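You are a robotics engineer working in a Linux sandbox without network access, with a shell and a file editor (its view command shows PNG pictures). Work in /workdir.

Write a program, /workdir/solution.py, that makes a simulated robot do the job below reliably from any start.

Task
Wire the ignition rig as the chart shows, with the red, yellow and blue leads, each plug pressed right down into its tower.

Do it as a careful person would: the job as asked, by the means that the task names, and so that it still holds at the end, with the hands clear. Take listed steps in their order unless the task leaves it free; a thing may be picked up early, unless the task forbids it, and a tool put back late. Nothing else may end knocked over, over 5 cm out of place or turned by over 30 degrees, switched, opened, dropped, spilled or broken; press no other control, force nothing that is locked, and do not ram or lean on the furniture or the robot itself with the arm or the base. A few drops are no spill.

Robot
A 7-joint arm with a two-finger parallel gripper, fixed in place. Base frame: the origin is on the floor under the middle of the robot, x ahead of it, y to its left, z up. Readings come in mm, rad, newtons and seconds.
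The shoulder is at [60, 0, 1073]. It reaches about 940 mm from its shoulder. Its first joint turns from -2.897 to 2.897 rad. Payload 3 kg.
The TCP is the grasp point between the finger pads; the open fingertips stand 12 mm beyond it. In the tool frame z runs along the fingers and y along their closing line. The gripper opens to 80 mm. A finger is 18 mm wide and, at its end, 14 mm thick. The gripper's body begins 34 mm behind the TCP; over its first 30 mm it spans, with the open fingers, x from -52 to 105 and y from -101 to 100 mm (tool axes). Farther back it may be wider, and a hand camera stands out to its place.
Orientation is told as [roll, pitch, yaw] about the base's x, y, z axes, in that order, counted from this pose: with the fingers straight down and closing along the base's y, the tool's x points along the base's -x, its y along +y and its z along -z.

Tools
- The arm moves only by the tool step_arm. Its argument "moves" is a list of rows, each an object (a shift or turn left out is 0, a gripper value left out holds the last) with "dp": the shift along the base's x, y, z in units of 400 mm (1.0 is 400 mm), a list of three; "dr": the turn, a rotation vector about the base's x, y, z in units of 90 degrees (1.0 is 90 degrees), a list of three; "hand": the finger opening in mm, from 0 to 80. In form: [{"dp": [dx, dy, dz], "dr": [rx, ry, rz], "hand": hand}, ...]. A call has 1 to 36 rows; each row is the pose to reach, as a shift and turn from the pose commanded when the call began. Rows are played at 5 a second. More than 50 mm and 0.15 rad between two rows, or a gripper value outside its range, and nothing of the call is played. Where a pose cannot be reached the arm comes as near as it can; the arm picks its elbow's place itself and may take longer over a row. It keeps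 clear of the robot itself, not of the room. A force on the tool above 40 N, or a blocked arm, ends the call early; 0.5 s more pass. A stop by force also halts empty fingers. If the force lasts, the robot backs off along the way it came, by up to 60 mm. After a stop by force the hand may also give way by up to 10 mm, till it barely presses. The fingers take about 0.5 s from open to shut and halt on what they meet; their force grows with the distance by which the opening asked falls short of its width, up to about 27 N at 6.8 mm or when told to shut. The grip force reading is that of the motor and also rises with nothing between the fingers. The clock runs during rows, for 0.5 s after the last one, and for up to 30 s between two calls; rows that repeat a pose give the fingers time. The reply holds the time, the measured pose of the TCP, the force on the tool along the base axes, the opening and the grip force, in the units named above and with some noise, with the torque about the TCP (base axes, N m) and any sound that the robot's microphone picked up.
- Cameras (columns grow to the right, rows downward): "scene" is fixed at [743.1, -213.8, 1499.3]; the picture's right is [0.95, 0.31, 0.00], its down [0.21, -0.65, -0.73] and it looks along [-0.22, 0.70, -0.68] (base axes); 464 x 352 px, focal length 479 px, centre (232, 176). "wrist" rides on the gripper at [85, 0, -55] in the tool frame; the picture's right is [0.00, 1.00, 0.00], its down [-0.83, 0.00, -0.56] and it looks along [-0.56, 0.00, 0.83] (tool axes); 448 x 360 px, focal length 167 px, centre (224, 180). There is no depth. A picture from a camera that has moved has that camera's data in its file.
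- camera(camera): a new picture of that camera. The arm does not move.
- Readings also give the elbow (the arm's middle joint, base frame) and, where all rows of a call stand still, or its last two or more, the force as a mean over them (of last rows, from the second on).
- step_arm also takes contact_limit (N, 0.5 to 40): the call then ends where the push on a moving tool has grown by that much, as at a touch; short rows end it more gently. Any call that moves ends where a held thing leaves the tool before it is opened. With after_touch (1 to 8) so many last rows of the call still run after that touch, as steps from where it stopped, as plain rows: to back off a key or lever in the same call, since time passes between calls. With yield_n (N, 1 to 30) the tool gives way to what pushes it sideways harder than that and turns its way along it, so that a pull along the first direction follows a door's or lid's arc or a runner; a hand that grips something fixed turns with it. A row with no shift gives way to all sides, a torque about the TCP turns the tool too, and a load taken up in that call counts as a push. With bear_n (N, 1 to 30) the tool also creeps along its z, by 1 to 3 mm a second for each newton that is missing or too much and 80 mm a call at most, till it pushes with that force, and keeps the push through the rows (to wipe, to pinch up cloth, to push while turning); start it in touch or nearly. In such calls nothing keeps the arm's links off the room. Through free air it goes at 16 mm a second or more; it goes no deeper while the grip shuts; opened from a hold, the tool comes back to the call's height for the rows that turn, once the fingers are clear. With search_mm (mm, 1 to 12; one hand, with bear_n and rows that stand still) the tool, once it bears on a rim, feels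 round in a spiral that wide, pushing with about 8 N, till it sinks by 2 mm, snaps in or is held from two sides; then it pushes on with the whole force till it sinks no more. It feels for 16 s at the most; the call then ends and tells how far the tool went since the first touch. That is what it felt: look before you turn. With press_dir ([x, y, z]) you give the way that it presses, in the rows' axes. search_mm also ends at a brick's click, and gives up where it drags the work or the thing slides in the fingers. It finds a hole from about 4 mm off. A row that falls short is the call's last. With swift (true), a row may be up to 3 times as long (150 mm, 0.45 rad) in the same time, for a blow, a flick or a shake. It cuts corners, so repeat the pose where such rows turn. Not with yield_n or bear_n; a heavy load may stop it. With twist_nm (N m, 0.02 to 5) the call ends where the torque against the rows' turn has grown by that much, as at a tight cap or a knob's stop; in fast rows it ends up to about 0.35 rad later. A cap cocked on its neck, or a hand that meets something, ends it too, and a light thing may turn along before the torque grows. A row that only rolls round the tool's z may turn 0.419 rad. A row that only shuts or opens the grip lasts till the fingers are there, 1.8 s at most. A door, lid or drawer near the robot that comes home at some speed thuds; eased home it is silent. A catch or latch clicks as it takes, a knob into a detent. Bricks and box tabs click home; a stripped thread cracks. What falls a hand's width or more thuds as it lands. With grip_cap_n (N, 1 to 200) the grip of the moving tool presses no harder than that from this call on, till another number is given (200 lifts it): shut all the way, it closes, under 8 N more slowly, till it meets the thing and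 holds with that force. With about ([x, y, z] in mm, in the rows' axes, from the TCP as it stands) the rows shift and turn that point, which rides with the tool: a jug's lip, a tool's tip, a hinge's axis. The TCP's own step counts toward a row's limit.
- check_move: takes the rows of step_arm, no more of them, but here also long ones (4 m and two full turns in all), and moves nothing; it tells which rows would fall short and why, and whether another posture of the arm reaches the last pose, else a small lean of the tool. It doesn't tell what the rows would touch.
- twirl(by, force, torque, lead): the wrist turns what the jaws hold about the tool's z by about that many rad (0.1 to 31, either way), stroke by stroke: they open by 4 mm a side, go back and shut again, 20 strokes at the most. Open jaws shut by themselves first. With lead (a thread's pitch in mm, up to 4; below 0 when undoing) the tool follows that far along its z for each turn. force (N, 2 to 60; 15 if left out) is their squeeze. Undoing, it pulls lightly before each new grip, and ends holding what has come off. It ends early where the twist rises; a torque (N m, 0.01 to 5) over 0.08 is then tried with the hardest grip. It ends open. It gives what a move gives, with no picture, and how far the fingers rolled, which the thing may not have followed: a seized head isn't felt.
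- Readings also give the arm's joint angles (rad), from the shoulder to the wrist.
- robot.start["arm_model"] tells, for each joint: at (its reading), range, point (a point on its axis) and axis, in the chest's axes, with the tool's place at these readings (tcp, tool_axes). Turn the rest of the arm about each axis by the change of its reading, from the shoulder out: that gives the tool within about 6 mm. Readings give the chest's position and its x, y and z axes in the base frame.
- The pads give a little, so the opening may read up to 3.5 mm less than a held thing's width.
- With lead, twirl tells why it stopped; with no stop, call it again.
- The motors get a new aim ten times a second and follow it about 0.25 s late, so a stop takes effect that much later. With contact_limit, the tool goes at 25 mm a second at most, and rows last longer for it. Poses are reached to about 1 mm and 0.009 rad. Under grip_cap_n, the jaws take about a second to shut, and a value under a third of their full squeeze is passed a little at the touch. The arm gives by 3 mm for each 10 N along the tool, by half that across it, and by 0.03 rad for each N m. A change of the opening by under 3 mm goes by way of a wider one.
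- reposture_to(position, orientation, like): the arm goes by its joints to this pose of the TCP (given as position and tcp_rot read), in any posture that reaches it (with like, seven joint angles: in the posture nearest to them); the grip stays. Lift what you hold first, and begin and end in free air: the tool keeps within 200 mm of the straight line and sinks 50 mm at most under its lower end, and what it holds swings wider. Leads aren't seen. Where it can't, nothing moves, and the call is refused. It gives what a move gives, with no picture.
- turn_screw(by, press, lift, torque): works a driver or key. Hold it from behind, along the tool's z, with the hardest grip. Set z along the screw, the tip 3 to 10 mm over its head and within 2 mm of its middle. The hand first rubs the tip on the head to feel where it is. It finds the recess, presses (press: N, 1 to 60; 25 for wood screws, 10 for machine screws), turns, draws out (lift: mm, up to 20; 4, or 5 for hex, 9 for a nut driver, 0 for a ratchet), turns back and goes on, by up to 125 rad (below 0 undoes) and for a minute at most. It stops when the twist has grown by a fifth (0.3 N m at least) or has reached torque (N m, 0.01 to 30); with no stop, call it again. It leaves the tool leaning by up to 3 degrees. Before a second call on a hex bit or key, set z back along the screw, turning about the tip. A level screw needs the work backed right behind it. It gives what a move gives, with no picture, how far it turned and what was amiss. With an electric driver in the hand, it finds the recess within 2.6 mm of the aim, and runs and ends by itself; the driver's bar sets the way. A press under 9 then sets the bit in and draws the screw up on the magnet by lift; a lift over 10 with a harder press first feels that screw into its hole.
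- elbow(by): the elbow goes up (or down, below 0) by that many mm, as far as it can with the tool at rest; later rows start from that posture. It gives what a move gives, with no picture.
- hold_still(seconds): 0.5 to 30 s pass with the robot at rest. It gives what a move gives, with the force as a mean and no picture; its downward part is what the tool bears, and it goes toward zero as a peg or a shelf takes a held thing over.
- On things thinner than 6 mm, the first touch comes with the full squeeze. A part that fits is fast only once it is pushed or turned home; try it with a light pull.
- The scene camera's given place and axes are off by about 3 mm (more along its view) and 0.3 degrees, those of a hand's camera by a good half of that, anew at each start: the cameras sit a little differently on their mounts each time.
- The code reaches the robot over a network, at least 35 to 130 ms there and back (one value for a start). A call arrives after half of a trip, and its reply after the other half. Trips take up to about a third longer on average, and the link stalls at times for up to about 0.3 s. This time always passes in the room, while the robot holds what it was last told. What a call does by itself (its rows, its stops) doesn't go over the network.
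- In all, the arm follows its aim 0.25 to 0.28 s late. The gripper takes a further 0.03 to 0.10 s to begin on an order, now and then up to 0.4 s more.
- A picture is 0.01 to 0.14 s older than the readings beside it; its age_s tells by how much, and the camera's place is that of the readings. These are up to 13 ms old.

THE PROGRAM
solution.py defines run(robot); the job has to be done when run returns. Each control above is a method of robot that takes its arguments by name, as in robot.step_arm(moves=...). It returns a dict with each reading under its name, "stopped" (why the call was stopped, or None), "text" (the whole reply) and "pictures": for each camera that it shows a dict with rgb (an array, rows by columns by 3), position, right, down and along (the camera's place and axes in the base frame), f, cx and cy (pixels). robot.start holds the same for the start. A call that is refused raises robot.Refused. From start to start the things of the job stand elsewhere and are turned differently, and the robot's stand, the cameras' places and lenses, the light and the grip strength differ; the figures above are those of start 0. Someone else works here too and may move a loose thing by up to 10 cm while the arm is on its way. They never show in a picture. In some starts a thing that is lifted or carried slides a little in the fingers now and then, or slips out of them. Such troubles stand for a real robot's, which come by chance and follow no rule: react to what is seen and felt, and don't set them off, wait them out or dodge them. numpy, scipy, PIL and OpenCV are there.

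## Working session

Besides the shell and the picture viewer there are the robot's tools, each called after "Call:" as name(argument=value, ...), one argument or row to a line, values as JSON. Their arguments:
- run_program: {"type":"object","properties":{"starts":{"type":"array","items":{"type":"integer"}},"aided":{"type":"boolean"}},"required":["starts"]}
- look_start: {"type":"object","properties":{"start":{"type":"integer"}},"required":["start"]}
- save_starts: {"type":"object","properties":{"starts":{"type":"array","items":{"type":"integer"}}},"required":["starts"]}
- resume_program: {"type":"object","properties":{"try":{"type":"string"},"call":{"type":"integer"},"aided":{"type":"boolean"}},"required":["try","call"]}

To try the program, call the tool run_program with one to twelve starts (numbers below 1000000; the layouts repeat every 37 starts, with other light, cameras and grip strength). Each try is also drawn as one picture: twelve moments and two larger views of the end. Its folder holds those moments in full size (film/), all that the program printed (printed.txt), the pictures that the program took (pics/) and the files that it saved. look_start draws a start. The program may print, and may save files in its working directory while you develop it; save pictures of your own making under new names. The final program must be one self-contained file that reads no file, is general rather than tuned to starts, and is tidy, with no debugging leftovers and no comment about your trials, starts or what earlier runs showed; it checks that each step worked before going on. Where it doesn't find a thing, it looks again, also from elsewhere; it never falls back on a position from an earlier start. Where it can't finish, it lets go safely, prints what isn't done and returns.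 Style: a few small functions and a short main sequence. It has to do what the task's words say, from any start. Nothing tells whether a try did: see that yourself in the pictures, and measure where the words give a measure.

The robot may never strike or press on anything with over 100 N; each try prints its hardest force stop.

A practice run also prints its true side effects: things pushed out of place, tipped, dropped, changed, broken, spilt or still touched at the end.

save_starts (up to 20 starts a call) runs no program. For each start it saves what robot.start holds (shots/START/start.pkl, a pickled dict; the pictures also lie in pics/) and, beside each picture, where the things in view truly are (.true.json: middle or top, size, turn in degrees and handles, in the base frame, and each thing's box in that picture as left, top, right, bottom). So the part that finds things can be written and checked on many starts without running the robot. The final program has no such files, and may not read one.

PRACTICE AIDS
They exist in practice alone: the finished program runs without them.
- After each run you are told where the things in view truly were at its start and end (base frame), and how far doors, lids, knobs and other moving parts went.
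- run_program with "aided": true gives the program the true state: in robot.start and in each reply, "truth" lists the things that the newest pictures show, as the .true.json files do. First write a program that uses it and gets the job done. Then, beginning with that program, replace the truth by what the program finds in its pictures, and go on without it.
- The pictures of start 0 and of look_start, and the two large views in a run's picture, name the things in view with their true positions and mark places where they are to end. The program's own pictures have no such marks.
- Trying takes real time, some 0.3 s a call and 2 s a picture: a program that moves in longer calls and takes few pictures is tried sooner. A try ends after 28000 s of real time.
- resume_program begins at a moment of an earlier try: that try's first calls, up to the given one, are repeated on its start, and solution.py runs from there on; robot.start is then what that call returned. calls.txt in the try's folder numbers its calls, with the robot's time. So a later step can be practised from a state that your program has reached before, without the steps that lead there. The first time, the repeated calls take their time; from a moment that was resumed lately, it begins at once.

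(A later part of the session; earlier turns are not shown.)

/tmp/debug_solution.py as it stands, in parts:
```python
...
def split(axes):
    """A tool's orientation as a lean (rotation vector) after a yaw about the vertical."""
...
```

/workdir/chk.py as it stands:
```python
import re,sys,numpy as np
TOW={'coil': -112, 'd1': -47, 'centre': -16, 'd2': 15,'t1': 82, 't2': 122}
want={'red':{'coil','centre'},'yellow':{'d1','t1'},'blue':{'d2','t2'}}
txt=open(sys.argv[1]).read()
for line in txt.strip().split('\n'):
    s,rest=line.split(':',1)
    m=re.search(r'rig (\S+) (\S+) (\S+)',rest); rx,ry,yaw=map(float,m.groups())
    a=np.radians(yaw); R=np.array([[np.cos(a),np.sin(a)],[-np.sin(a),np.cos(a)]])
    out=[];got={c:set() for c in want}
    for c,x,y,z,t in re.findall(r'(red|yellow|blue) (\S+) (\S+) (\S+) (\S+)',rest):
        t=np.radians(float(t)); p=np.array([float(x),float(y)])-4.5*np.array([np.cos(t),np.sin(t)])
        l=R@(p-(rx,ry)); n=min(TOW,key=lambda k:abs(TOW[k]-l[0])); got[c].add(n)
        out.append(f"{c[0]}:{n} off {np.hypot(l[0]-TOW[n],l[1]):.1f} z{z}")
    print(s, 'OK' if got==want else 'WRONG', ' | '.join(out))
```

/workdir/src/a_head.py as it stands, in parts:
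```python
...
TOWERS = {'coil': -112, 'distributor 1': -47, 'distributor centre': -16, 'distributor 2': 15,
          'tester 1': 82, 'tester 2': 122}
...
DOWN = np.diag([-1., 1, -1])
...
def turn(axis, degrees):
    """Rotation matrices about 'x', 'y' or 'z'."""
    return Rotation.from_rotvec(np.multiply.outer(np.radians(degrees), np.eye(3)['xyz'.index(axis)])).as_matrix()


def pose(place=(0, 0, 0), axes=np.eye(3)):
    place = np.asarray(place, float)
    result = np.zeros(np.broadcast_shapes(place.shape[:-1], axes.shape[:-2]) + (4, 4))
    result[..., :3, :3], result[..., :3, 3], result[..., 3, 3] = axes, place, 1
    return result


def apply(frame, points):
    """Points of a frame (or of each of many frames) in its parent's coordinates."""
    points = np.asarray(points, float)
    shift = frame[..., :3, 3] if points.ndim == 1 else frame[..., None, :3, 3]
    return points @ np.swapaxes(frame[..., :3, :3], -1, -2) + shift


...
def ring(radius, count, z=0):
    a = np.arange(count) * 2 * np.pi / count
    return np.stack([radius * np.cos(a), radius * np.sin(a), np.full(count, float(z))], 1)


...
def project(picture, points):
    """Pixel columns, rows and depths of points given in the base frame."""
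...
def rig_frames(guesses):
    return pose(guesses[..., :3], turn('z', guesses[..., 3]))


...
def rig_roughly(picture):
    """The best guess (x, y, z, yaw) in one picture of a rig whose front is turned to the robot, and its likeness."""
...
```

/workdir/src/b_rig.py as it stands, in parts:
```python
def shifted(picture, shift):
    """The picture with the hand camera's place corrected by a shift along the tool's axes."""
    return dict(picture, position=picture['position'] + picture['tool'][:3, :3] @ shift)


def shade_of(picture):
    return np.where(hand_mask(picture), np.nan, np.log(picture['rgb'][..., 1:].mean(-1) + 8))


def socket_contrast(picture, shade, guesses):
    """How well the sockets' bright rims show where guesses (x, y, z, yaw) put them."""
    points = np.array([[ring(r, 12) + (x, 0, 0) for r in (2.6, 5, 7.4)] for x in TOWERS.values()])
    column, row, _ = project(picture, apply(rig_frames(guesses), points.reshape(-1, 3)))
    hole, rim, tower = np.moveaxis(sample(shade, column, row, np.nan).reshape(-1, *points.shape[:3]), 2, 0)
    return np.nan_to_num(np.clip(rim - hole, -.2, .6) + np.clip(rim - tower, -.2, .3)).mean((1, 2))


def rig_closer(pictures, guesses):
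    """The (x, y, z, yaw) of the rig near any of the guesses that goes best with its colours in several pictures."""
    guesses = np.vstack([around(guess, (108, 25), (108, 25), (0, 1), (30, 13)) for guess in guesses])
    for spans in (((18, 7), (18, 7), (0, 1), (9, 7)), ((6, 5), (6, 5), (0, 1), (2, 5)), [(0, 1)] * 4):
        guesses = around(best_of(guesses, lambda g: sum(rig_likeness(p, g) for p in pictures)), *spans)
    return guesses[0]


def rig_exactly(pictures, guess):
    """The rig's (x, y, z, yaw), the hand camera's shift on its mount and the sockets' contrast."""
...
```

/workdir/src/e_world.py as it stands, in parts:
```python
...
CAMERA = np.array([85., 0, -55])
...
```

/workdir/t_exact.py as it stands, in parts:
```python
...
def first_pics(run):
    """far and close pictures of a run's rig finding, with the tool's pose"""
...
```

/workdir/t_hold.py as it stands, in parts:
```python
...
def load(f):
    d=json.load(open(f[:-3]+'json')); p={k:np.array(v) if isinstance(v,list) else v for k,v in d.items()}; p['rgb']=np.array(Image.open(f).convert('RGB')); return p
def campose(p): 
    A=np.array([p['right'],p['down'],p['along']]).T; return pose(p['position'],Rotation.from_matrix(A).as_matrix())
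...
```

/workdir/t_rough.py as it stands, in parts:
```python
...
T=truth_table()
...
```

View /workdir/runs/025_start320/film.png

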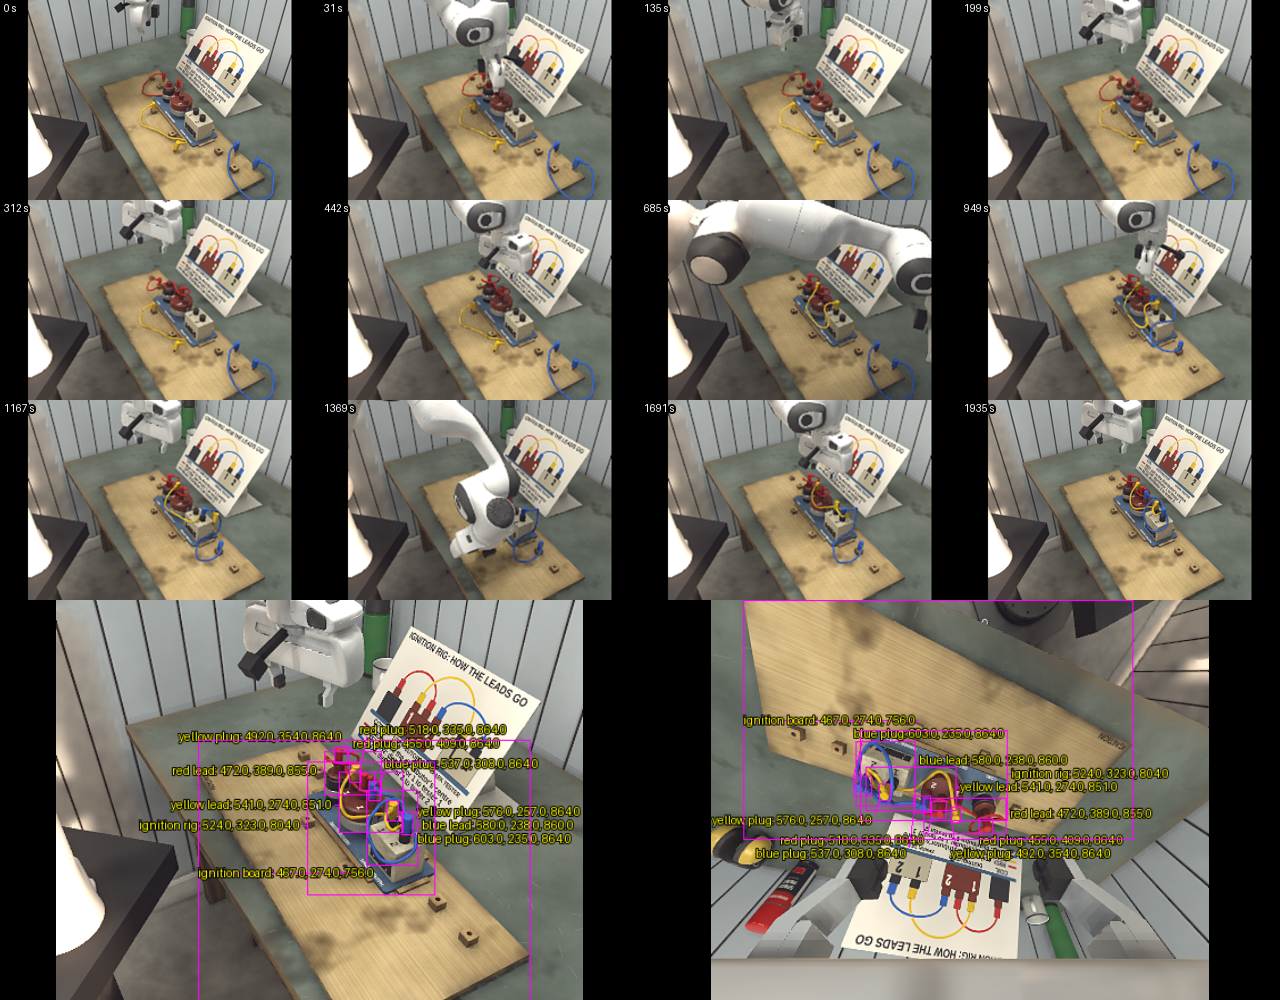

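Call:
run_program(
  starts=[325,326,327,328,329,330,331,332,333,334,335,336],
  aided=false,
)

```text
start 325: the program ran to its end; ended at 1297 s after 543 calls; force stops 2, the hardest at 40 N; side effects: none; picture: runs/026_start325/film.png
truly, at the start (base frame, mm): red lead middle [279.0, 711.0, 768.0]; red plug middle [315.0, 806.0, 764.0], turned -56.0 degrees; red plug middle [277.0, 742.0, 778.0], turned -34.0 degrees; yellow lead middle [332.0, 484.0, 767.0]; yellow plug middle [288.0, 554.0, 766.0], turned 100.0 degrees; yellow plug middle [428.0, 361.0, 773.0], turned 103.0 degrees; blue lead middle [559.0, 308.0, 770.0]; blue plug middle [624.0, 409.0, 778.0], turned -122.0 degrees; blue plug middle [664.0, 255.0, 778.0], turned 152.0 degrees; ignition rig middle [426.0, 520.0, 804.0], turned -47.0 degrees; ignition board middle [370.0, 470.0, 756.0], turned -47.0 degrees; wiring chart middle [696.0, 572.0, 873.0], turned -46.0 degrees
truly, at the end (base frame, mm): red lead middle [376.0, 588.0, 836.0]; red plug middle [418.0, 536.0, 864.0], turned 53.0 degrees; red plug middle [354.0, 604.0, 864.0], turned 9.0 degrees; yellow lead middle [391.0, 506.0, 846.0]; yellow plug middle [477.0, 459.0, 864.0], turned -153.0 degrees; yellow plug middle [389.0, 556.0, 864.0], turned 173.0 degrees; blue lead middle [507.0, 447.0, 849.0]; blue plug middle [509.0, 435.0, 864.0], turned 82.0 degrees; blue plug middle [440.0, 512.0, 865.0], turned 27.0 degrees; ignition rig middle [426.0, 521.0, 804.0], turned -47.0 degrees; ignition board middle [370.0, 470.0, 756.0], turned -47.0 degrees

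start 326: the program ran to its end; ended at 2318 s after 976 calls; force stops 0; side effects: none; picture: runs/026_start326/film.png
truly, at the start (base frame, mm): red lead middle [389.0, 537.0, 788.0]; red plug middle [327.0, 666.0, 763.0], turned -53.0 degrees; red plug middle [434.0, 558.0, 768.0], turned -71.0 degrees; yellow lead middle [440.0, 285.0, 772.0]; yellow plug middle [359.0, 357.0, 778.0], turned 46.0 degrees; yellow plug middle [531.0, 264.0, 782.0], turned -131.0 degrees; blue lead middle [682.0, 227.0, 772.0]; blue plug middle [727.0, 320.0, 778.0], turned 164.0 degrees; blue plug middle [808.0, 193.0, 778.0], turned -168.0 degrees
truly, at the end (base frame, mm): red lead middle [452.0, 415.0, 835.0]; red plug middle [449.0, 460.0, 864.0], turned 150.0 degrees; red plug middle [521.0, 391.0, 864.0], turned -140.0 degrees; yellow lead middle [513.0, 309.0, 853.0]; yellow plug middle [501.0, 411.0, 865.0], turned -99.0 degrees; yellow plug middle [595.0, 325.0, 864.0], turned -128.0 degrees; blue lead middle [648.0, 316.0, 842.0]; blue plug middle [632.0, 305.0, 864.0], turned 29.0 degrees; blue plug middle [552.0, 374.0, 864.0], turned -1.0 degrees; ignition rig middle [537.0, 383.0, 804.0], turned -42.0 degrees; ignition board middle [487.0, 327.0, 756.0], turned -41.0 degrees
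Trying again: the plug did not go in.
Trying again: the plug did not go in.
Trying again: the plug did not go in.
Trying again: the plug did not go in.

start 327: the program ran to its end; ended at 1211 s after 513 calls; force stops 0; side effects: none; picture: runs/026_start327/film.png
truly, at the start (base frame, mm): red lead middle [223.0, 524.0, 768.0]; red plug middle [280.0, 640.0, 776.0], turned -60.0 degrees; red plug middle [279.0, 494.0, 778.0], turned -135.0 degrees; yellow lead middle [344.0, 332.0, 766.0]; yellow plug middle [276.0, 404.0, 778.0], turned -146.0 degrees; yellow plug middle [451.0, 270.0, 773.0], turned 61.0 degrees; blue lead middle [616.0, 302.0, 771.0]; blue plug middle [600.0, 353.0, 778.0], turned 32.0 degrees; blue plug middle [682.0, 356.0, 776.0], turned -150.0 degrees; ignition rig middle [462.0, 469.0, 804.0], turned -40.0 degrees; ignition board middle [415.0, 411.0, 756.0], turned -40.0 degrees
truly, at the end (base frame, mm): red lead middle [485.0, 510.0, 849.0]; red plug middle [380.0, 542.0, 864.0], turned 22.0 degrees; red plug middle [452.0, 483.0, 864.0], turned 59.0 degrees; yellow lead middle [452.0, 407.0, 835.0]; yellow plug middle [424.0, 494.0, 864.0], turned -112.0 degrees; yellow plug middle [521.0, 415.0, 864.0], turned -156.0 degrees; blue lead middle [518.0, 401.0, 854.0]; blue plug middle [561.0, 393.0, 864.0], turned 22.0 degrees; blue plug middle [479.0, 460.0, 864.0], turned 4.0 degrees; ignition rig middle [462.0, 469.0, 804.0], turned -40.0 degrees; ignition board middle [415.0, 411.0, 756.0], turned -40.0 degrees

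start 328: the program ran to its end; ended at 1224 s after 507 calls; force stops 0; side effects: none; picture: runs/026_start328/film.png
truly, at the start (base frame, mm): red lead middle [555.0, 584.0, 769.0]; red plug middle [557.0, 682.0, 777.0], turned -146.0 degrees; red plug middle [650.0, 527.0, 776.0], turned 64.0 degrees; yellow lead middle [409.0, 353.0, 773.0]; yellow plug middle [433.0, 447.0, 779.0], turned 148.0 degrees; yellow plug middle [492.0, 245.0, 782.0], turned 177.0 degrees; blue lead middle [556.0, 108.0, 770.0]; blue plug middle [634.0, 91.0, 779.0], turned 120.0 degrees; blue plug middle [639.0, 44.0, 778.0], turned 126.0 degrees; ignition rig middle [589.0, 317.0, 804.0], turned -92.0 degrees; ignition board middle [514.0, 320.0, 756.0], turned -92.0 degrees
truly, at the end (base frame, mm): red lead middle [669.0, 358.0, 841.0]; red plug middle [594.0, 332.0, 864.0], turned -16.0 degrees; red plug middle [594.0, 425.0, 864.0], turned -76.0 degrees; yellow lead middle [526.0, 308.0, 835.0]; yellow plug middle [586.0, 364.0, 864.0], turned 180.0 degrees; yellow plug middle [581.0, 236.0, 864.0], turned 169.0 degrees; blue lead middle [655.0, 262.0, 843.0]; blue plug middle [591.0, 298.0, 864.0], turned -62.0 degrees; blue plug middle [589.0, 196.0, 864.0], turned 21.0 degrees; ignition rig middle [589.0, 317.0, 804.0], turned -92.0 degrees; ignition board middle [514.0, 320.0, 756.0], turned -92.0 degrees

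start 329: the program ran to its end; ended at 6910 s after 3284 calls; force stops 1, the hardest at 40 N; side effects: none; picture: runs/026_start329/film.png
truly, at the start (base frame, mm): red lead middle [348.0, 631.0, 771.0]; red plug middle [412.0, 708.0, 778.0], turned -59.0 degrees; red plug middle [405.0, 648.0, 782.0], turned -135.0 degrees; yellow lead middle [497.0, 437.0, 768.0]; yellow plug middle [347.0, 464.0, 769.0], turned 29.0 degrees; yellow plug middle [581.0, 348.0, 770.0], turned 23.0 degrees; blue lead middle [742.0, 381.0, 767.0]; blue plug middle [743.0, 444.0, 765.0], turned -169.0 degrees; blue plug middle [831.0, 368.0, 761.0], turned 72.0 degrees; ignition rig middle [554.0, 492.0, 804.0], turned -45.0 degrees; ignition board middle [501.0, 439.0, 756.0], turned -45.0 degrees
truly, at the end (base frame, mm): red lead middle [524.0, 517.0, 856.0]; red plug middle [477.0, 575.0, 864.0], turned 48.0 degrees; red plug middle [546.0, 507.0, 864.0], turned 38.0 degrees; yellow lead middle [571.0, 447.0, 888.0]; yellow plug middle [517.0, 523.0, 864.0], turned -139.0 degrees; yellow plug middle [607.0, 434.0, 864.0], turned -172.0 degrees; blue lead middle [649.0, 445.0, 865.0]; blue plug middle [642.0, 403.0, 864.0], turned -59.0 degrees; blue plug middle [569.0, 482.0, 864.0], turned -4.0 degrees; ignition rig middle [554.0, 493.0, 804.0], turned -45.0 degrees; ignition board middle [501.0, 439.0, 756.0], turned -45.0 degrees
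ing again: the yellow lead can not be taken.
Trying again: the yellow lead can not be taken.
Trying again: the yellow lead can not be taken.
Trying again: the yellow lead can not be taken.
Trying again: the yellow lead can not be taken.
Trying again: the yellow lead can not be taken.
Trying again: the yellow lead can not be taken.
Trying again: the yellow lead can not be taken.
Trying again: the yellow lead can not be taken.
Trying again: the fingers met something beside the lead.
Trying again: the fingers met something beside the lead.
Trying again: the fingers met something beside the lead.
Trying again: the fingers met something beside the lead.
Trying again: the fingers met something beside the lead.
Trying again: the red lead can not be taken.
Trying again: the red lead can not be taken.
Trying again: the red lead can not be taken.
Trying again: the red lead can not be taken.
Trying again: the red lead can not be taken.
Trying again: the red lead can not be taken.
Trying again: the red lead can not be taken.
Trying again: the red lead can not be taken.
Trying again: the red lead can not be taken.
Trying again: the red lead can not be taken.
Trying again: the red lead can not be taken.
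Trying again: the plug did not come with the fingers.
Trying again: the red lead can not be taken.
Trying again: the red lead can not be taken.
Trying again: the red lead can not be taken.
Trying again: the red lead can not be taken.
Trying again: the red lead can not be taken.
Trying again: the red lead can not be taken.
Trying again: the red lead can not be taken.
Trying again: the red lead can not be taken.
Trying again: the red lead can not be taken.
Trying again: the red lead can not be taken.
Trying again: the red lead can not be taken.
Trying again: the red lead can not be taken.
Trying again: the red lead can not be taken.
Trying again: the red lead can not be taken.
Trying again: the red lead can not be taken.
Trying again: the red lead can not be taken.
Trying again: the red lead can not be taken.
Trying again: the red lead can not be taken.
Trying again: the red lead can not be taken.
Trying again: the red lead can not be taken.
Trying again: the red lead can not be taken.
Trying again: the red lead can not be taken.
Trying again: the red lead can not be taken.
Trying again: the red lead can not be taken.
Trying again: the yellow lead can not be taken.
Not done: the plug for distributor 1 is not seated.
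Not done: the plug for distributor centre is not seated.

start 330: the program ran to its end; ended at 1013 s after 450 calls; force stops 0; side effects: none; picture: runs/026_start330/film.png
truly, at the start (base frame, mm): red lead middle [604.0, 183.0, 768.0]; red plug middle [706.0, 181.0, 764.0], turned -83.0 degrees; red plug middle [611.0, 159.0, 782.0], turned 179.0 degrees; yellow lead middle [415.0, -55.0, 770.0]; yellow plug middle [498.0, 54.0, 778.0], turned 174.0 degrees; yellow plug middle [436.0, -165.0, 778.0], turned -165.0 degrees; blue lead middle [663.0, -338.0, 765.0]; blue plug middle [578.0, -228.0, 771.0], turned -12.0 degrees; blue plug middle [732.0, -305.0, 754.0], turned -89.0 degrees; ignition rig middle [601.0, -56.0, 804.0], turned -91.0 degrees; ignition board middle [526.0, -55.0, 756.0], turned -91.0 degrees; wiring chart middle [857.0, -38.0, 873.0], turned -82.0 degrees
truly, at the end (base frame, mm): red lead middle [659.0, 5.0, 849.0]; red plug middle [606.0, -42.0, 864.0], turned -30.0 degrees; red plug middle [608.0, 56.0, 864.0], turned 0.0 degrees; yellow lead middle [558.0, -87.0, 826.0]; yellow plug middle [599.0, -12.0, 864.0], turned -140.0 degrees; yellow plug middle [595.0, -138.0, 864.0], turned 173.0 degrees; blue lead middle [649.0, -159.0, 821.0]; blue plug middle [602.0, -177.0, 864.0], turned 22.0 degrees; blue plug middle [603.0, -76.0, 864.0], turned -69.0 degrees; ignition rig middle [601.0, -56.0, 804.0], turned -91.0 degrees; ignition board middle [526.0, -55.0, 756.0], turned -91.0 degrees

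start 331: the program ran to its end; ended at 1557 s after 659 calls; force stops 0; side effects: none; picture: runs/026_start331/film.png
truly, at the start (base frame, mm): red lead middle [79.0, 681.0, 769.0]; red plug middle [-50.0, 665.0, 770.0], turned 93.0 degrees; red plug middle [131.0, 711.0, 757.0], turned 11.0 degrees; yellow lead middle [304.0, 415.0, 772.0]; yellow plug middle [204.0, 509.0, 782.0], turned -91.0 degrees; yellow plug middle [409.0, 432.0, 778.0], turned -80.0 degrees; blue lead middle [511.0, 556.0, 767.0]; blue plug middle [499.0, 624.0, 783.0], turned 54.0 degrees; blue plug middle [611.0, 511.0, 773.0], turned -162.0 degrees; ignition board middle [280.0, 526.0, 756.0], turned -2.0 degrees; ignition rig middle [282.0, 601.0, 804.0], turned -2.0 degrees
truly, at the end (base frame, mm): red lead middle [253.0, 648.0, 824.0]; red plug middle [172.0, 608.0, 864.0], turned 69.0 degrees; red plug middle [266.0, 605.0, 864.0], turned 97.0 degrees; yellow lead middle [319.0, 541.0, 835.0]; yellow plug middle [238.0, 598.0, 864.0], turned -58.0 degrees; yellow plug middle [365.0, 593.0, 864.0], turned -72.0 degrees; blue lead middle [359.0, 623.0, 858.0]; blue plug middle [403.0, 601.0, 864.0], turned 109.0 degrees; blue plug middle [301.0, 602.0, 864.0], turned 26.0 degrees; ignition rig middle [282.0, 600.0, 804.0], turned -2.0 degrees; ignition board middle [280.0, 525.0, 756.0], turned -2.0 degrees

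start 332: the program ran to its end; ended at 1099 s after 478 calls; force stops 0; side effects: none; picture: runs/026_start332/film.png
truly, at the start (base frame, mm): red lead middle [759.0, 152.0, 777.0]; red plug middle [772.0, 286.0, 782.0], turned -101.0 degrees; red plug middle [848.0, 111.0, 764.0], turned -74.0 degrees; yellow lead middle [597.0, -22.0, 772.0]; yellow plug middle [650.0, 59.0, 782.0], turned 178.0 degrees; yellow plug middle [622.0, -157.0, 778.0], turned 61.0 degrees; blue lead middle [744.0, -296.0, 774.0]; blue plug middle [774.0, -272.0, 772.0], turned -39.0 degrees; blue plug middle [760.0, -351.0, 774.0], turned 32.0 degrees
truly, at the end (base frame, mm): red lead middle [760.0, 68.0, 838.0]; red plug middle [748.0, 90.0, 864.0], turned -45.0 degrees; red plug middle [746.0, -2.0, 864.0], turned 7.0 degrees; yellow lead middle [667.0, -34.0, 849.0]; yellow plug middle [738.0, 27.0, 864.0], turned -167.0 degrees; yellow plug middle [735.0, -98.0, 864.0], turned 150.0 degrees; blue lead middle [724.0, -43.0, 880.0]; blue plug middle [743.0, -30.0, 864.0], turned 56.0 degrees; blue plug middle [740.0, -136.0, 864.0], turned 55.0 degrees; ignition rig middle [742.0, -19.0, 804.0], turned -92.0 degrees; ignition board middle [666.0, -16.0, 756.0], turned -92.0 degrees

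start 333: the program ran to its end; ended at 2546 s after 1125 calls; force stops 0; side effects: none; picture: runs/026_start333/film.png
truly, at the start (base frame, mm): red lead middle [599.0, 649.0, 783.0]; red plug middle [532.0, 693.0, 753.0], turned -34.0 degrees; red plug middle [508.0, 630.0, 763.0], turned 24.0 degrees; yellow lead middle [477.0, 348.0, 772.0]; yellow plug middle [406.0, 474.0, 778.0], turned -61.0 degrees; yellow plug middle [588.0, 328.0, 782.0], turned -139.0 degrees; blue lead middle [780.0, 306.0, 778.0]; blue plug middle [761.0, 433.0, 762.0], turned -165.0 degrees; blue plug middle [816.0, 282.0, 772.0], turned 2.0 degrees
truly, at the end (base frame, mm): red lead middle [552.0, 505.0, 831.0]; red plug middle [539.0, 531.0, 864.0], turned 2.0 degrees; red plug middle [598.0, 463.0, 864.0], turned 97.0 degrees; yellow lead middle [560.0, 461.0, 858.0]; yellow plug middle [659.0, 385.0, 864.0], turned 180.0 degrees; yellow plug middle [573.0, 481.0, 864.0], turned 179.0 degrees; blue lead middle [722.0, 379.0, 869.0]; blue plug middle [623.0, 434.0, 864.0], turned -10.0 degrees; blue plug middle [692.0, 359.0, 864.0], turned 62.0 degrees; ignition rig middle [609.0, 446.0, 804.0], turned -49.0 degrees; ignition board middle [552.0, 396.0, 756.0], turned -49.0 degrees
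Trying again: the fingers met something beside the lead.
Trying again: the lead is not between the fingers.
Trying again: the lead is not between the fingers.
Trying again: the fingers met something beside the lead.
Trying again: the plug did not go in.
Trying again: the plug did not come with the fingers.

start 334: the program ran to its end; ended at 1349 s after 570 calls; force stops 0; side effects: none; picture: runs/026_start334/film.png
truly, at the start (base frame, mm): red lead middle [735.0, 90.0, 767.0]; red plug middle [809.0, 178.0, 763.0], turned -70.0 degrees; red plug middle [787.0, -11.0, 765.0], turned 140.0 degrees; yellow lead middle [601.0, -177.0, 777.0]; yellow plug middle [606.0, -37.0, 782.0], turned -179.0 degrees; yellow plug middle [672.0, -303.0, 775.0], turned -164.0 degrees; blue lead middle [728.0, -325.0, 767.0]; blue plug middle [757.0, -331.0, 777.0], turned 4.0 degrees; blue plug middle [788.0, -405.0, 765.0], turned 126.0 degrees; ignition board middle [626.0, -111.0, 756.0], turned -89.0 degrees; ignition rig middle [701.0, -110.0, 804.0], turned -89.0 degrees
truly, at the end (base frame, mm): red lead middle [758.0, -93.0, 829.0]; red plug middle [703.0, -1.0, 864.0], turned -30.0 degrees; red plug middle [705.0, -96.0, 864.0], turned -29.0 degrees; yellow lead middle [656.0, -135.0, 826.0]; yellow plug middle [697.0, -66.0, 864.0], turned -139.0 degrees; yellow plug middle [697.0, -193.0, 864.0], turned -170.0 degrees; blue lead middle [694.0, -204.0, 860.0]; blue plug middle [707.0, -231.0, 864.0], turned 21.0 degrees; blue plug middle [702.0, -129.0, 864.0], turned -76.0 degrees; ignition rig middle [701.0, -110.0, 804.0], turned -89.0 degrees; ignition board middle [626.0, -111.0, 756.0], turned -89.0 degrees; wiring chart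 middle [930.0, -122.0, 873.0], turned -93.0 degrees

start 335: the program ran to its end; ended at 1096 s after 469 calls; force stops 0; side effects: none; picture: runs/026_start335/film.png
truly, at the start (base frame, mm): red lead middle [283.0, 605.0, 770.0]; red plug middle [374.0, 619.0, 778.0], turned 131.0 degrees; red plug middle [361.0, 576.0, 782.0], turned -139.0 degrees; yellow lead middle [378.0, 275.0, 761.0]; yellow plug middle [452.0, 196.0, 771.0], turned -59.0 degrees; blue lead middle [613.0, 309.0, 826.0]; blue plug middle [578.0, 236.0, 778.0], turned -165.0 degrees; blue plug middle [708.0, 287.0, 778.0], turned 72.0 degrees
truly, at the end (base frame, mm): red lead middle [451.0, 477.0, 837.0]; red plug middle [491.0, 426.0, 864.0], turned 43.0 degrees; red plug middle [429.0, 496.0, 864.0], turned 12.0 degrees; yellow lead middle [510.0, 352.0, 829.0]; yellow plug middle [467.0, 442.0, 864.0], turned -96.0 degrees; yellow plug middle [548.0, 349.0, 864.0], turned -178.0 degrees; blue lead middle [553.0, 374.0, 933.0]; blue plug middle [512.0, 400.0, 865.0], turned 1.0 degrees; blue plug middle [581.0, 322.0, 864.0], turned 58.0 degrees; ignition rig middle [498.0, 411.0, 804.0], turned -49.0 degrees; ignition board middle [442.0, 361.0, 756.0], turned -49.0 degrees

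start 336: the program ran to its end; ended at 1775 s after 799 calls; force stops 0; side effects: none; picture: runs/026_start336/film.png
truly, at the start (base frame, mm): red lead middle [360.0, 597.0, 768.0]; red plug middle [418.0, 663.0, 778.0], turned 76.0 degrees; red plug middle [413.0, 486.0, 778.0], turned -148.0 degrees; yellow lead middle [459.0, 328.0, 769.0]; yellow plug middle [395.0, 429.0, 778.0], turned -125.0 degrees; yellow plug middle [573.0, 239.0, 776.0], turned 90.0 degrees; blue lead middle [784.0, 167.0, 776.0]; blue plug middle [794.0, 322.0, 766.0], turned -74.0 degrees; blue plug middle [825.0, 135.0, 761.0], turned -101.0 degrees; ignition rig middle [585.0, 397.0, 804.0], turned -45.0 degrees; ignition board middle [532.0, 344.0, 756.0], turned -45.0 degrees
truly, at the end (base frame, mm): red lead middle [549.0, 498.0, 821.0]; red plug middle [578.0, 412.0, 864.0], turned 29.0 degrees; red plug middle [506.0, 480.0, 865.0], turned 83.0 degrees; yellow lead middle [545.0, 341.0, 841.0]; yellow plug middle [549.0, 427.0, 864.0], turned -132.0 degrees; yellow plug middle [639.0, 339.0, 864.0], turned -168.0 degrees; blue lead middle [656.0, 342.0, 881.0]; blue plug middle [600.0, 385.0, 864.0], turned -22.0 degrees; blue plug middle [675.0, 315.0, 864.0], turned 36.0 degrees; ignition rig middle [585.0, 397.0, 804.0], turned -45.0 degrees; ignition board middle [533.0, 344.0, 756.0], turned -45.0 degrees
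Trying again: the lead is not between the fingers.
```

```bash
cd /workdir; cat > /tmp/r26.txt <<'EOF'
325: red 418 536 864 53 red 354 604 864 9 yellow 477 459 864 -153 yellow 389 556 864 173 blue 509 435 864 82 blue 440 512 865 27 rig 426 521 -47
326: red 449 460 864 150 red 521 391 864 -140 yellow 501 411 865 -99 yellow 595 325 864 -128 blue 632 305 864 29 blue 552 374 864 -1 rig 537 383 -42
327: red 380 542 864 22 red 452 483 864 59 yellow 424 494 864 -112 yellow 521 415 864 -156 blue 561 393 864 22 blue 479 460 864 4 rig 462 469 -40
328: red 594 332 864 -16 red 594 425 864 -76 yellow 586 364 864 180 yellow 581 236 864 169 blue 591 298 864 -62 blue 589 196 864 21 rig 589 317 -92
329: red 477 575 864 48 red 546 507 864 38 yellow 517 523 864 -139 yellow 607 434 864 -172 blue 642 403 864 -59 blue 569 482 864 -4 rig 554 493 -45
330: red 606 -42 864 -30 red 608 56 864 0 yellow 599 -12 864 -140 yellow 595 -138 864 173 blue 602 -177 864 22 blue 603 -76 864 -69 rig 601 -56 -91
331: red 172 608 864 69 red 266 605 864 97 yellow 238 598 864 -58 yellow 365 593 864 -72 blue 403 601 864 109 blue 301 602 864 26 rig 282 600 -2
332: red 748 90 864 -45 red 746 -2 864 7 yellow 738 27 864 -167 yellow 735 -98 864 150 blue 743 -30 864 56 blue 740 -136 864 55 rig 742 -19 -92
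333: red 539 531 864 2 red 598 463 864 97 yellow 659 385 864 180 yellow 573 481 864 179 blue 623 434 864 -10 blue 692 359 864 62 rig 609 446 -49
334: red 703 -1 864 -30 red 705 -96 864 -29 yellow 697 -66 864 -139 yellow 697 -193 864 -170 blue 707 -231 864 21 blue 702 -129 864 -76 rig 701 -110 -89
335: red 491 426 864 43 red 429 496 864 12 yellow 467 442 864 -96 yellow 548 349 864 -178 blue 512 400 865 1 blue 581 322 864 58 rig 498 411 -49
336: red 578 412 864 29 red 506 480 865 83 yellow 549 427 864 -132 yellow 639 339 864 -168 blue 600 385 864 -22 blue 675 315 864 36 rig 585 397 -45
EOF
python3 chk.py /tmp/r26.txt; uniq -c runs/026_start329/printed.txt; ls runs/026_start329/pics | wc -l; ls runs/026_start329/pics | head -8; sed -n 1,12p runs/026_start329/calls.txt
```

```text
325 OK r:centre off 0.4 z864 | r:coil off 0.4 z864 | y:t1 off 0.9 z864 | y:d1 off 0.5 z864 | b:t2 off 1.5 z864 | b:d2 off 0.3 z865
326 OK r:coil off 0.9 z864 | r:centre off 0.7 z864 | y:d1 off 1.1 z865 | y:t1 off 0.4 z864 | b:t2 off 1.5 z864 | b:d2 off 1.3 z864
327 OK r:coil off 0.8 z864 | r:centre off 0.2 z864 | y:d1 off 1.1 z864 | y:t1 off 0.6 z864 | b:t2 off 1.6 z864 | b:d2 off 1.1 z864
328 OK r:centre off 0.3 z864 | r:coil off 0.4 z864 | y:d1 off 0.1 z864 | y:t1 off 0.7 z864 | b:d2 off 0.4 z864 | b:t2 off 0.7 z864
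329 OK r:coil off 1.0 z864 | r:centre off 0.2 z864 | y:d1 off 0.5 z864 | y:t1 off 0.7 z864 | b:t2 off 0.6 z864 | b:d2 off 0.1 z864
330 OK r:centre off 0.9 z864 | r:coil off 0.5 z864 | y:d1 off 0.6 z864 | y:t1 off 0.6 z864 | b:t2 off 1.3 z864 | b:d2 off 1.0 z864
331 OK r:coil off 0.3 z864 | r:centre off 0.5 z864 | y:d1 off 0.6 z864 | y:t1 off 0.4 z864 | b:t2 off 1.1 z864 | b:d2 off 0.6 z864
332 OK r:coil off 1.1 z864 | r:centre off 1.1 z864 | y:d1 off 1.3 z864 | y:t1 off 0.7 z864 | b:d2 off 1.0 z864 | b:t2 off 1.3 z864
333 OK r:coil off 1.1 z864 | r:centre off 0.5 z864 | y:t1 off 1.1 z864 | y:d1 off 0.9 z864 | b:d2 off 0.3 z864 | b:t2 off 1.4 z864
334 OK r:coil off 0.7 z864 | r:centre off 0.4 z864 | y:d1 off 0.2 z864 | y:t1 off 1.0 z864 | b:t2 off 0.7 z864 | b:d2 off 0.5 z864
335 OK r:centre off 0.3 z864 | r:coil off 0.5 z864 | y:d1 off 0.3 z864 | y:t1 off 0.7 z864 | b:d2 off 0.4 z865 | b:t2 off 0.9 z864
336 OK r:centre off 1.6 z864 | r:coil off 0.8 z865 | y:d1 off 0.3 z864 | y:t1 off 1.0 z864 | b:d2 off 0.4 z864 | b:t2 off 1.6 z864
      1 Trying again: the plug did not go in.
      2 Trying again: the plug did not come with the fingers.
      1 Trying again: the rig is not where it was.
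      1 Trying again: the lead caught on something or slipped out.
      2 Trying again: the plug did not go in.
      1 Trying again: the fingers met something beside the lead.
      2 Trying again: the plug did not go in.
     14 Trying again: the yellow lead can not be taken.
      5 Trying again: the fingers met something beside the lead.
     11 Trying again: the red lead can not be taken.
      1 Trying again: the plug did not come with the fingers.
     24 Trying again: the red lead can not be taken.
      1 Trying again: the yellow lead can not be taken.
      1 Not done: the plug for distributor 1 is not seated.
      1 Not done: the plug for distributor centre is not seated.
1660
000_scene.json
000_scene.png
000_wrist.json
000_wrist.png
001_scene.json
001_scene.png
004_wrist.json
004_wrist.png
1 0.1 s camera
2 1.1 s step_arm
3 4.1 s step_arm
4 4.2 s camera
5 5.0 s step_arm
6 8.5 s step_arm
7 8.6 s camera
8 12.6 s step_arm
9 17.0 s step_arm
10 17.0 s camera
11 17.8 s step_arm
12 21.3 s step_arm
```

View /workdir/runs/026_start329/film.png

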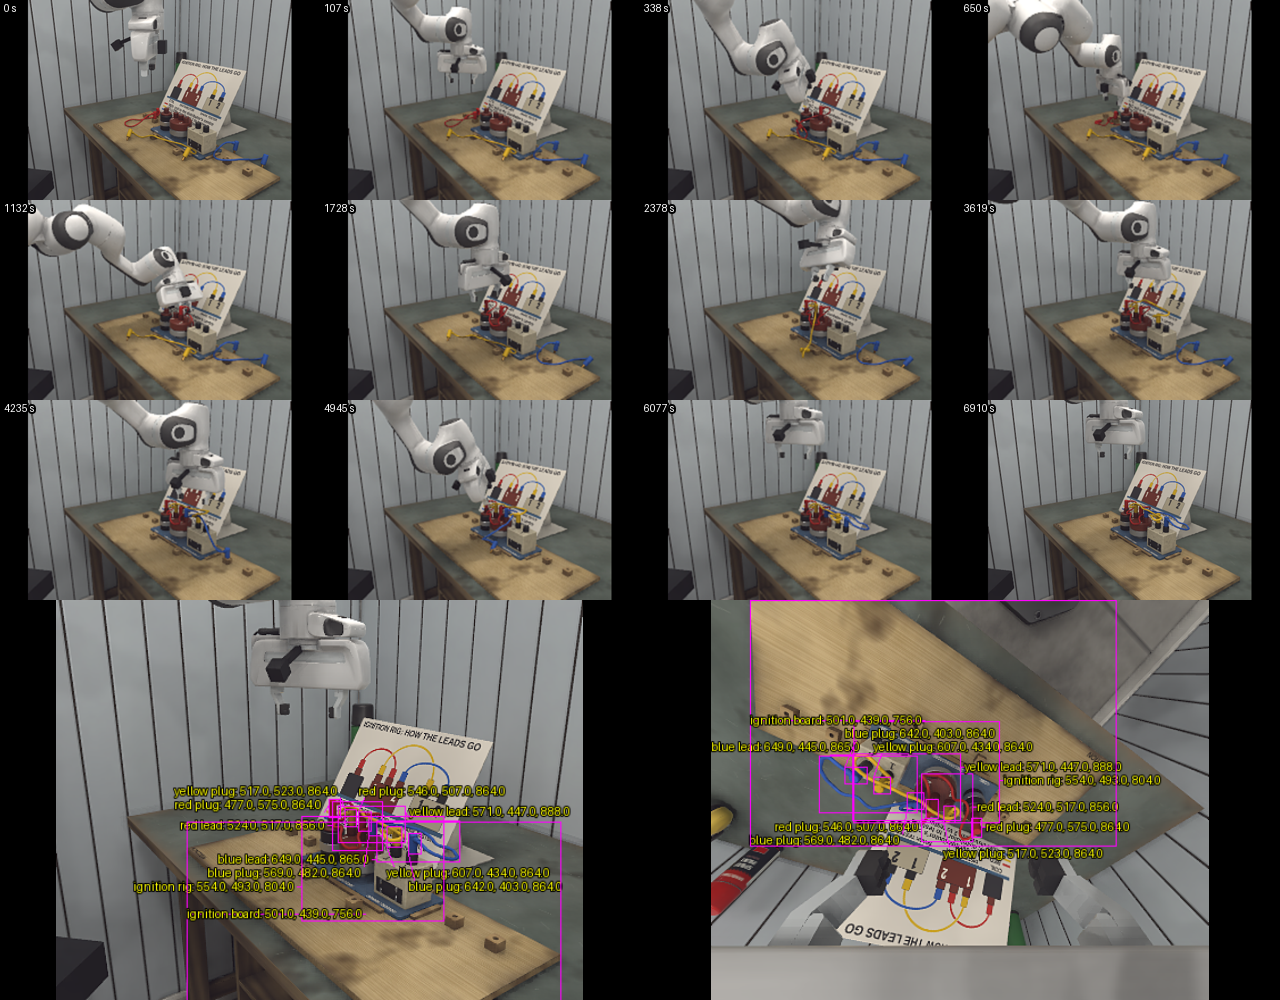

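```bash
cd /workdir; cat t_exact2.py; echo ------; cat lib.py | head -60; echo -----; ls runs/026_start329/pics | head -24; cat runs/026_start329/pics/010_wrist.json
```

```text
from t_exact import *
import time
def one(run):
    x=first_pics(run)
    if x is None or run.endswith('125'): return None
    far,close=x; s=int(run.split('start')[1]); rng=np.random.default_rng(s)
    g=T[s%37]+np.r_[rng.uniform(-10,10,2),0,rng.uniform(-3,3)]; g[2]=855
    if s==117: g=rig_closer([load(run+'/pics/000_scene.png')]+far,[T[6]])+(-2.5,3,0,1)
    t=time.time(); r,sh,c=rig_exactly(close,g); t=time.time()-t
    per=[socket_contrast(shifted(p,sh),shade_of(p),r[None])[0] for p in close]
    return [s,span(r,T[s%37]),r[2],*sh,c,min(per),t]
if __name__=='__main__':
    from multiprocessing import Pool
    R=np.array([r for r in Pool(2).map(one,sorted(glob.glob('runs/01[45678]_*'))) if r]); print(R[R[:,0]==117],len(R)); print(np.percentile(R[:,1:],(0,5,50,95,100),axis=0))
------
import glob
_src=''.join(open(f).read() for f in sorted(glob.glob('/workdir/src/[a-h]_*.py')))
exec(compile(_src,'all','exec'))
note=lambda *a:None
keep=lambda *a:None
_s=open('/workdir/src/x_debug.py').read(); exec(_s[_s.index('def describe'):_s.index('def finish')])
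-----
000_scene.json
000_scene.png
000_wrist.json
000_wrist.png
001_scene.json
001_scene.png
004_wrist.json
004_wrist.png
008_wrist.json
008_wrist.png
012_wrist.json
012_wrist.png
015_wrist.json
015_wrist.png
019_wrist.json
019_wrist.png
023_wrist.json
023_wrist.png
033_wrist.json
033_wrist.png
036_wrist.json
036_wrist.png
040_wrist.json
040_wrist.pngcat: runs/026_start329/pics/010_wrist.json: No such file or directory
```

```bash
cd /workdir; cat t_exact.py; echo -----; cat runs/026_start329/pics/012_wrist.json; echo; sed -n 1,45p runs/026_start329/calls.txt | tr '\n' ';'; nproc
```

```text
from t_hold import *
from t_rough import T
def first_pics(run):
    """far and close pictures of a run's rig finding, with the tool's pose"""
    fs=sorted(glob.glob(run+'/pics/*_wrist.png')); p0=load(fs[0])
    calls=[l.split() for l in open(run+'/calls.txt')]
    s=int(run.split('start')[1])
    # the mount from the start picture: the tool starts straight down
    st=pickle.load(open(f'shots/{s}/start.pkl','rb')) if glob.glob(f'shots/{s}') else None
    if st is None: return None
    T0=pose(st['position'],Rotation.from_euler('xyz',st['tcp_rot']).as_matrix()@DOWN); mount=np.linalg.inv(T0)@campose(st['pictures']['wrist'])
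    P=[load(f) for f in fs[1:7]]; P=[dict(p,tool=campose(p)@np.linalg.inv(mount),opening=80) for p in P]
    return P[:2],P[2:]
if __name__=='__main__':
    run='runs/018_start117'; far,close=first_pics(run); sc=load(run+'/pics/000_scene.png')
    g=rig_closer([sc]+far,[rig_roughly(sc)[0]]); print(g,T[6]); print(rig_exactly(close,g))
    shades=[shade_of(p) for p in close]
    def contrast(x): return [socket_contrast(shifted(p,x[4:]),s,x[None,:4])[0] for p,s in zip(close,shades)]
    for z in range(849,864,2):
        best=None
        for sh in np.vstack([(0,0,0),ring(3,6)]):
            x0=np.r_[T[6][:2],T[6][3],sh]
            r=minimize(lambda x:.001*x[3:]@x[3:]-np.mean(contrast(np.r_[x[:2],z,x[2:]])),x0,method='Nelder-Mead',options=dict(initial_simplex=np.vstack([x0,x0+1.5*np.eye(6)]),xatol=.05))
            if best is None or r.fun<best.fun: best=r
        print(z,best.x,round(best.fun,3),np.round(contrast(np.r_[best.x[:2],z,best.x[2:]]),2))
    ims=[]
    for p in close:
        im=p['rgb'].copy()
        for t in TOWERS.values():
            q=np.stack(project(p,apply(rig_frames(T[6]),ring(10,16)+(t,0,0)))[:2],1); cv2.polylines(im,[(q*8).round().astype(np.int32)],True,(0,255,0),1,cv2.LINE_AA,3)
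        ims.append(cv2.resize(im,None,fx=1.4,fy=1.4)); print(np.round(p['along']@rig_frames(T[6])[:3,:3],2),apply(np.linalg.inv(rig_frames(T[6])),p['position']).round())
    G(ims,2,'v/a.png')
-----
{"position": [519.6, 513.9, 983.5], "right": [0.453, 0.8915, -0.0009], "down": [0.736, -0.3734, 0.5646], "along": [0.5031, -0.2564, -0.8253], "f": 167.2, "cx": 224.0, "cy": 180.0, "age_s": 0.039}
1 0.1 s camera;2 1.1 s step_arm;3 4.1 s step_arm;4 4.2 s camera;5 5.0 s step_arm;6 8.5 s step_arm;7 8.6 s camera;8 12.6 s step_arm;9 17.0 s step_arm;10 17.0 s camera;11 17.8 s step_arm;12 21.3 s step_arm;13 21.4 s camera;14 22.1 s step_arm;15 25.7 s step_arm;16 25.8 s camera;17 26.5 s step_arm;18 31.9 s step_arm;19 31.9 s camera;20 67.1 s step_arm;21 67.9 s step_arm;22 73.0 s step_arm;23 74.6 s reposture_to;24 75.5 s step_arm;25 79.6 s step_arm;26 79.7 s camera;27 80.4 s step_arm;28 84.4 s step_arm;29 84.4 s camera;30 85.2 s step_arm;31 88.6 s step_arm;32 88.6 s camera;33 89.4 s step_arm;34 92.7 s step_arm;35 92.8 s camera;36 95.6 s step_arm;37 98.7 s step_arm;38 98.8 s camera;39 99.5 s step_arm;40 102.9 s step_arm;41 102.9 s camera;42 103.7 s step_arm;43 107.1 s step_arm;44 107.1 s camera;45 107.9 s step_arm;2
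```

Call:
save_starts(
  starts=[329],
)

```text
shots/329: start.pkl, pics/000_scene.true.json, pics/000_wrist.true.json
```

```bash
cd /workdir; cat > t_329.py <<'EOF'
from t_exact import *
run='runs/026_start329'; far,close=first_pics(run); sc=load(run+'/pics/001_scene.png')
g0,l=rig_roughly(sc); print('rough',g0,l,'true',T[329%37])
g=rig_closer([sc]+far,[rig_roughly(p)[0] for p in [sc]+far]); print('closer',g)
r,sh,c=rig_exactly(close,g); print('exact',r,sh,c,[socket_contrast(shifted(p,sh),shade_of(p),r[None])[0].round(2) for p in close])
shades=[shade_of(p) for p in close]; t=T[329%37]
def contrast(x): return [socket_contrast(shifted(p,x[4:]),s,x[None,:4])[0] for p,s in zip(close,shades)]
for z in range(849,864,2):
    best=None
    for s0 in np.vstack([(0,0,0),ring(3,6)]):
        x0=np.r_[t[:2],t[3],s0]
        q=minimize(lambda x:.001*x[3:]@x[3:]-np.mean(contrast(np.r_[x[:2],z,x[2:]])),x0,method='Nelder-Mead',options=dict(initial_simplex=np.vstack([x0,x0+1.5*np.eye(6)]),xatol=.05))
        if best is None or q.fun<best.fun: best=q
    print(z,best.x.round(1),round(best.fun,3),np.round(contrast(np.r_[best.x[:2],z,best.x[2:]]),2))
ims=[]
for p in close:
    p=shifted(p,sh); im=p['rgb'].copy()
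    for x in TOWERS.values():
        q=np.stack(project(p,apply(rig_frames(r),ring(10,16)+(x,0,0)))[:2],1); cv2.polylines(im,[(q*8).round().astype(np.int32)],True,(0,255,0),1,cv2.LINE_AA,3)
    ims.append(cv2.resize(im,None,fx=1.4,fy=1.4))
G(ims,2,'v/a329.png')
EOF
timeout 560 python3 t_329.py
```

```text
rough [561.68 471.07 855.   -42.11] 0.71576905 true [554.03 492.03 855.   -45.  ]
closer [556.81 496.21 855.   -44.41]
exact [553.8  491.69 854.5  -44.69] [ 1.5   0.07 -2.16] 0.727162265132202 [np.float64(0.59), np.float64(0.73), np.float64(0.79), np.float64(0.79)]
849 [553.7 491.7 -44.6   1.4   0.1   3.6] -0.537 [0.57 0.03 0.8  0.81]
851 [554.  492.  -44.7   1.9  -0.    1.4] -0.56 [0.52 0.34 0.61 0.79]
853 [553.9 491.9 -44.7   1.7  -0.   -0.7] -0.681 [0.59 0.65 0.7  0.8 ]
855 [553.7 491.7 -44.7   1.4   0.1  -2.7] -0.714 [0.58 0.72 0.8  0.8 ]
857 [553.6 491.6 -44.6   1.2   0.3  -4.6] -0.602 [0.53 0.43 0.74 0.8 ]
859 [553.7 491.7 -44.6   1.4   0.1  -6.4] -0.485 [ 0.57 -0.07  0.8   0.81]
861 [554.4 491.4 -45.4  -0.9   0.2  -2.4] -0.225 [0.23 0.1  0.32 0.27]
863 [554.7 491.6 -43.9  -1.6  -0.5  -3.4] -0.202 [0.26 0.12 0.22 0.27]
```

```bash
cd /workdir; cat > t_aim.py <<'EOF'
from t_exact import *
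import sys, json
def groups(run, s):
    st=pickle.load(open(f'shots/{s}/start.pkl','rb'))
    T0=pose(st['position'],Rotation.from_euler('xyz',st['tcp_rot']).as_matrix()@DOWN); mount=np.linalg.inv(T0)@campose(st['pictures']['wrist'])
    fs=sorted(glob.glob(run+'/pics/*_wrist.json'),key=lambda f:int(f.split('/')[-1].split('_')[0]))[1:]
    tools=[]
    for f in fs:
        j=json.load(open(f)); j={k:np.array(v) for k,v in j.items()}; tools.append(campose(j)@np.linalg.inv(mount))
    tools=np.array(tools); eye=apply(tools,CAMERA); sight=tools[:,:3,:3]@turn('y',-30)[:,2]
    out=[]
    for i in range(len(fs)-3):
        M=np.eye(3)-sight[i:i+4,:,None]*sight[i:i+4,None,:]
        x=np.linalg.lstsq(M.sum(0),np.einsum('nij,nj->i',M,eye[i:i+4]),rcond=None)[0]
        res=np.linalg.norm(np.einsum('nij,nj->ni',M,x-eye[i:i+4]),axis=1).max()
        if res<3 and abs(x[2]-855)<6: out.append((fs[i:i+4],tools[i:i+4],x))
    return out
if __name__=='__main__':
    for f,t,x in groups(sys.argv[1],int(sys.argv[1].split('start')[1])): print(f[0].split('/')[-1][:-11],x.round(1),end=' | ')
EOF
python3 t_aim.py runs/026_start329
```

```text
033 [553.5 490.8 855.4] | 096 [553.6 490.6 854.4] | 159 [553.1 491.7 855.3] | 220 [554.  491.  854.2] | 278 [553.8 491.3 854.1] | 326 [554.4 490.7 853.8] | 374 [553.3 491.5 854.7] | 438 [553.4 491.5 855.6] | 502 [553.7 490.9 855.5] | 557 [553.7 490.6 855.3] | 620 [553.5 491.2 854.7] | 623 [553.4 491.9 854.7] | 627 [553.4 492.  854.8] | 630 [553.2 492.1 855. ] | 636 [553.1 492.5 854.8] | 700 [552.9 492.9 854.9] | 734 [552.4 492.7 855.6] | 749 [553.3 492.4 853.9] | 811 [553.1 491.6 854.7] | 867 [553.4 491.8 856. ] | 925 [552.9 491.9 854.2] | 987 [553.1 492.4 856.2] | 1045 [553.  492.1 855.1] | 1106 [552.4 492.1 854.5] | 1160 [552.9 491.2 853.8] | 1226 [552.2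 492.2 854.8] | 1279 [552.8 492.2 853.9] | 1333 [553.2 492.3 854.6] | 1393 [553.1 491.7 855.2] | 1421 [552.9 491.5 855.1] | 1448 [553.2 491.5 855.4] | 1475 [553.  492.2 855.1] | 1504 [553.3 491.5 855.5] | 1531 [553.1 491.4 856.4] | 1559 [553.  491.5 854.1] | 1586 [553.4 491.4 854.8] | 1614 [552.8 491.9 854.6] | 1641 [552.8 491.9 854.2] | 1668 [552.8 491.9 854.3] | 1695 [553.1 491.7 854.8] | 1723 [553.  492.4 854.5] | 1751 [553.1 491.6 854.6] | 1778 [552.7 491.8 854.6] | 1833 [552.8 491.8 854.5] | 1894 [552.9 492.3 855.4] | 1939 [552.6 491.1 852.1] | 1993 [553.  491.5 855.2] | 2038 [552.9 491.3 852.5] | 2083 [552.9 491.6 856.1] | 2127 [552.9 491.6 854.4] | 2190 [553.4 492.2 854.7] | 2226 [552.8 492.5 853.5] | 2254 [552.2 492.8 853.3] | 2281 [552.5 492.5 853.8] | 2309 [552.8 491.7 855.2] | 2336 [552.7 491.7 855.5] | 2373 [553.4 492.  855.8] | 2409 [553.1 492.1 854.8] | 2436 [553.5 492.5 855.1] | 2463 [553.2 492.2 854.7] | 2490 [553.6 491.8 855. ] | 2519 [553.6 492.7 854.3] | 2571 [553.8 492.1 854.6] | 2617 [552.3 492.4 854.7] | 2688 [552.9 491.3 855.8] | 2715 [552.6 492.  856.1] | 2742 [552.3 491.6 856.1] | 2769 [552.7 492.2 856.1] | 2797 [552.7 492.3 856. ] | 2825 [553.  492.3 854.8] | 2852 [552.6 492.3 855.1] | 2879 [552.7 492.  855.3] | 2906 [552.7 492.4 855.4] | 2934 [552.6 492.  855.4] | 2962 [552.9 491.6 855.1] | 2989 [553.2 491.5 854.4] | 3016 [553.4 491.8 854.7] | 3043 [553.2 491.4 855.1] | 3070 [553.1 491.6 854.5] | 3099 [552.6 491.5 854.6] | 3126 [553.1 492.1 854.9] | 3153 [553.7 492.1 854.9] | 3180 [553.3 492.  854.7] | 3207 [553.3 491.9 854.8] | 3234 [553.3 491.8 854.7] | 3261 [552.4 491.8 855.7] | 3289 [552.7 491.7 855.4] | 3316 [553.2 491.  855.4] | 3343 [552.9 491.4 855.1] | 
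```

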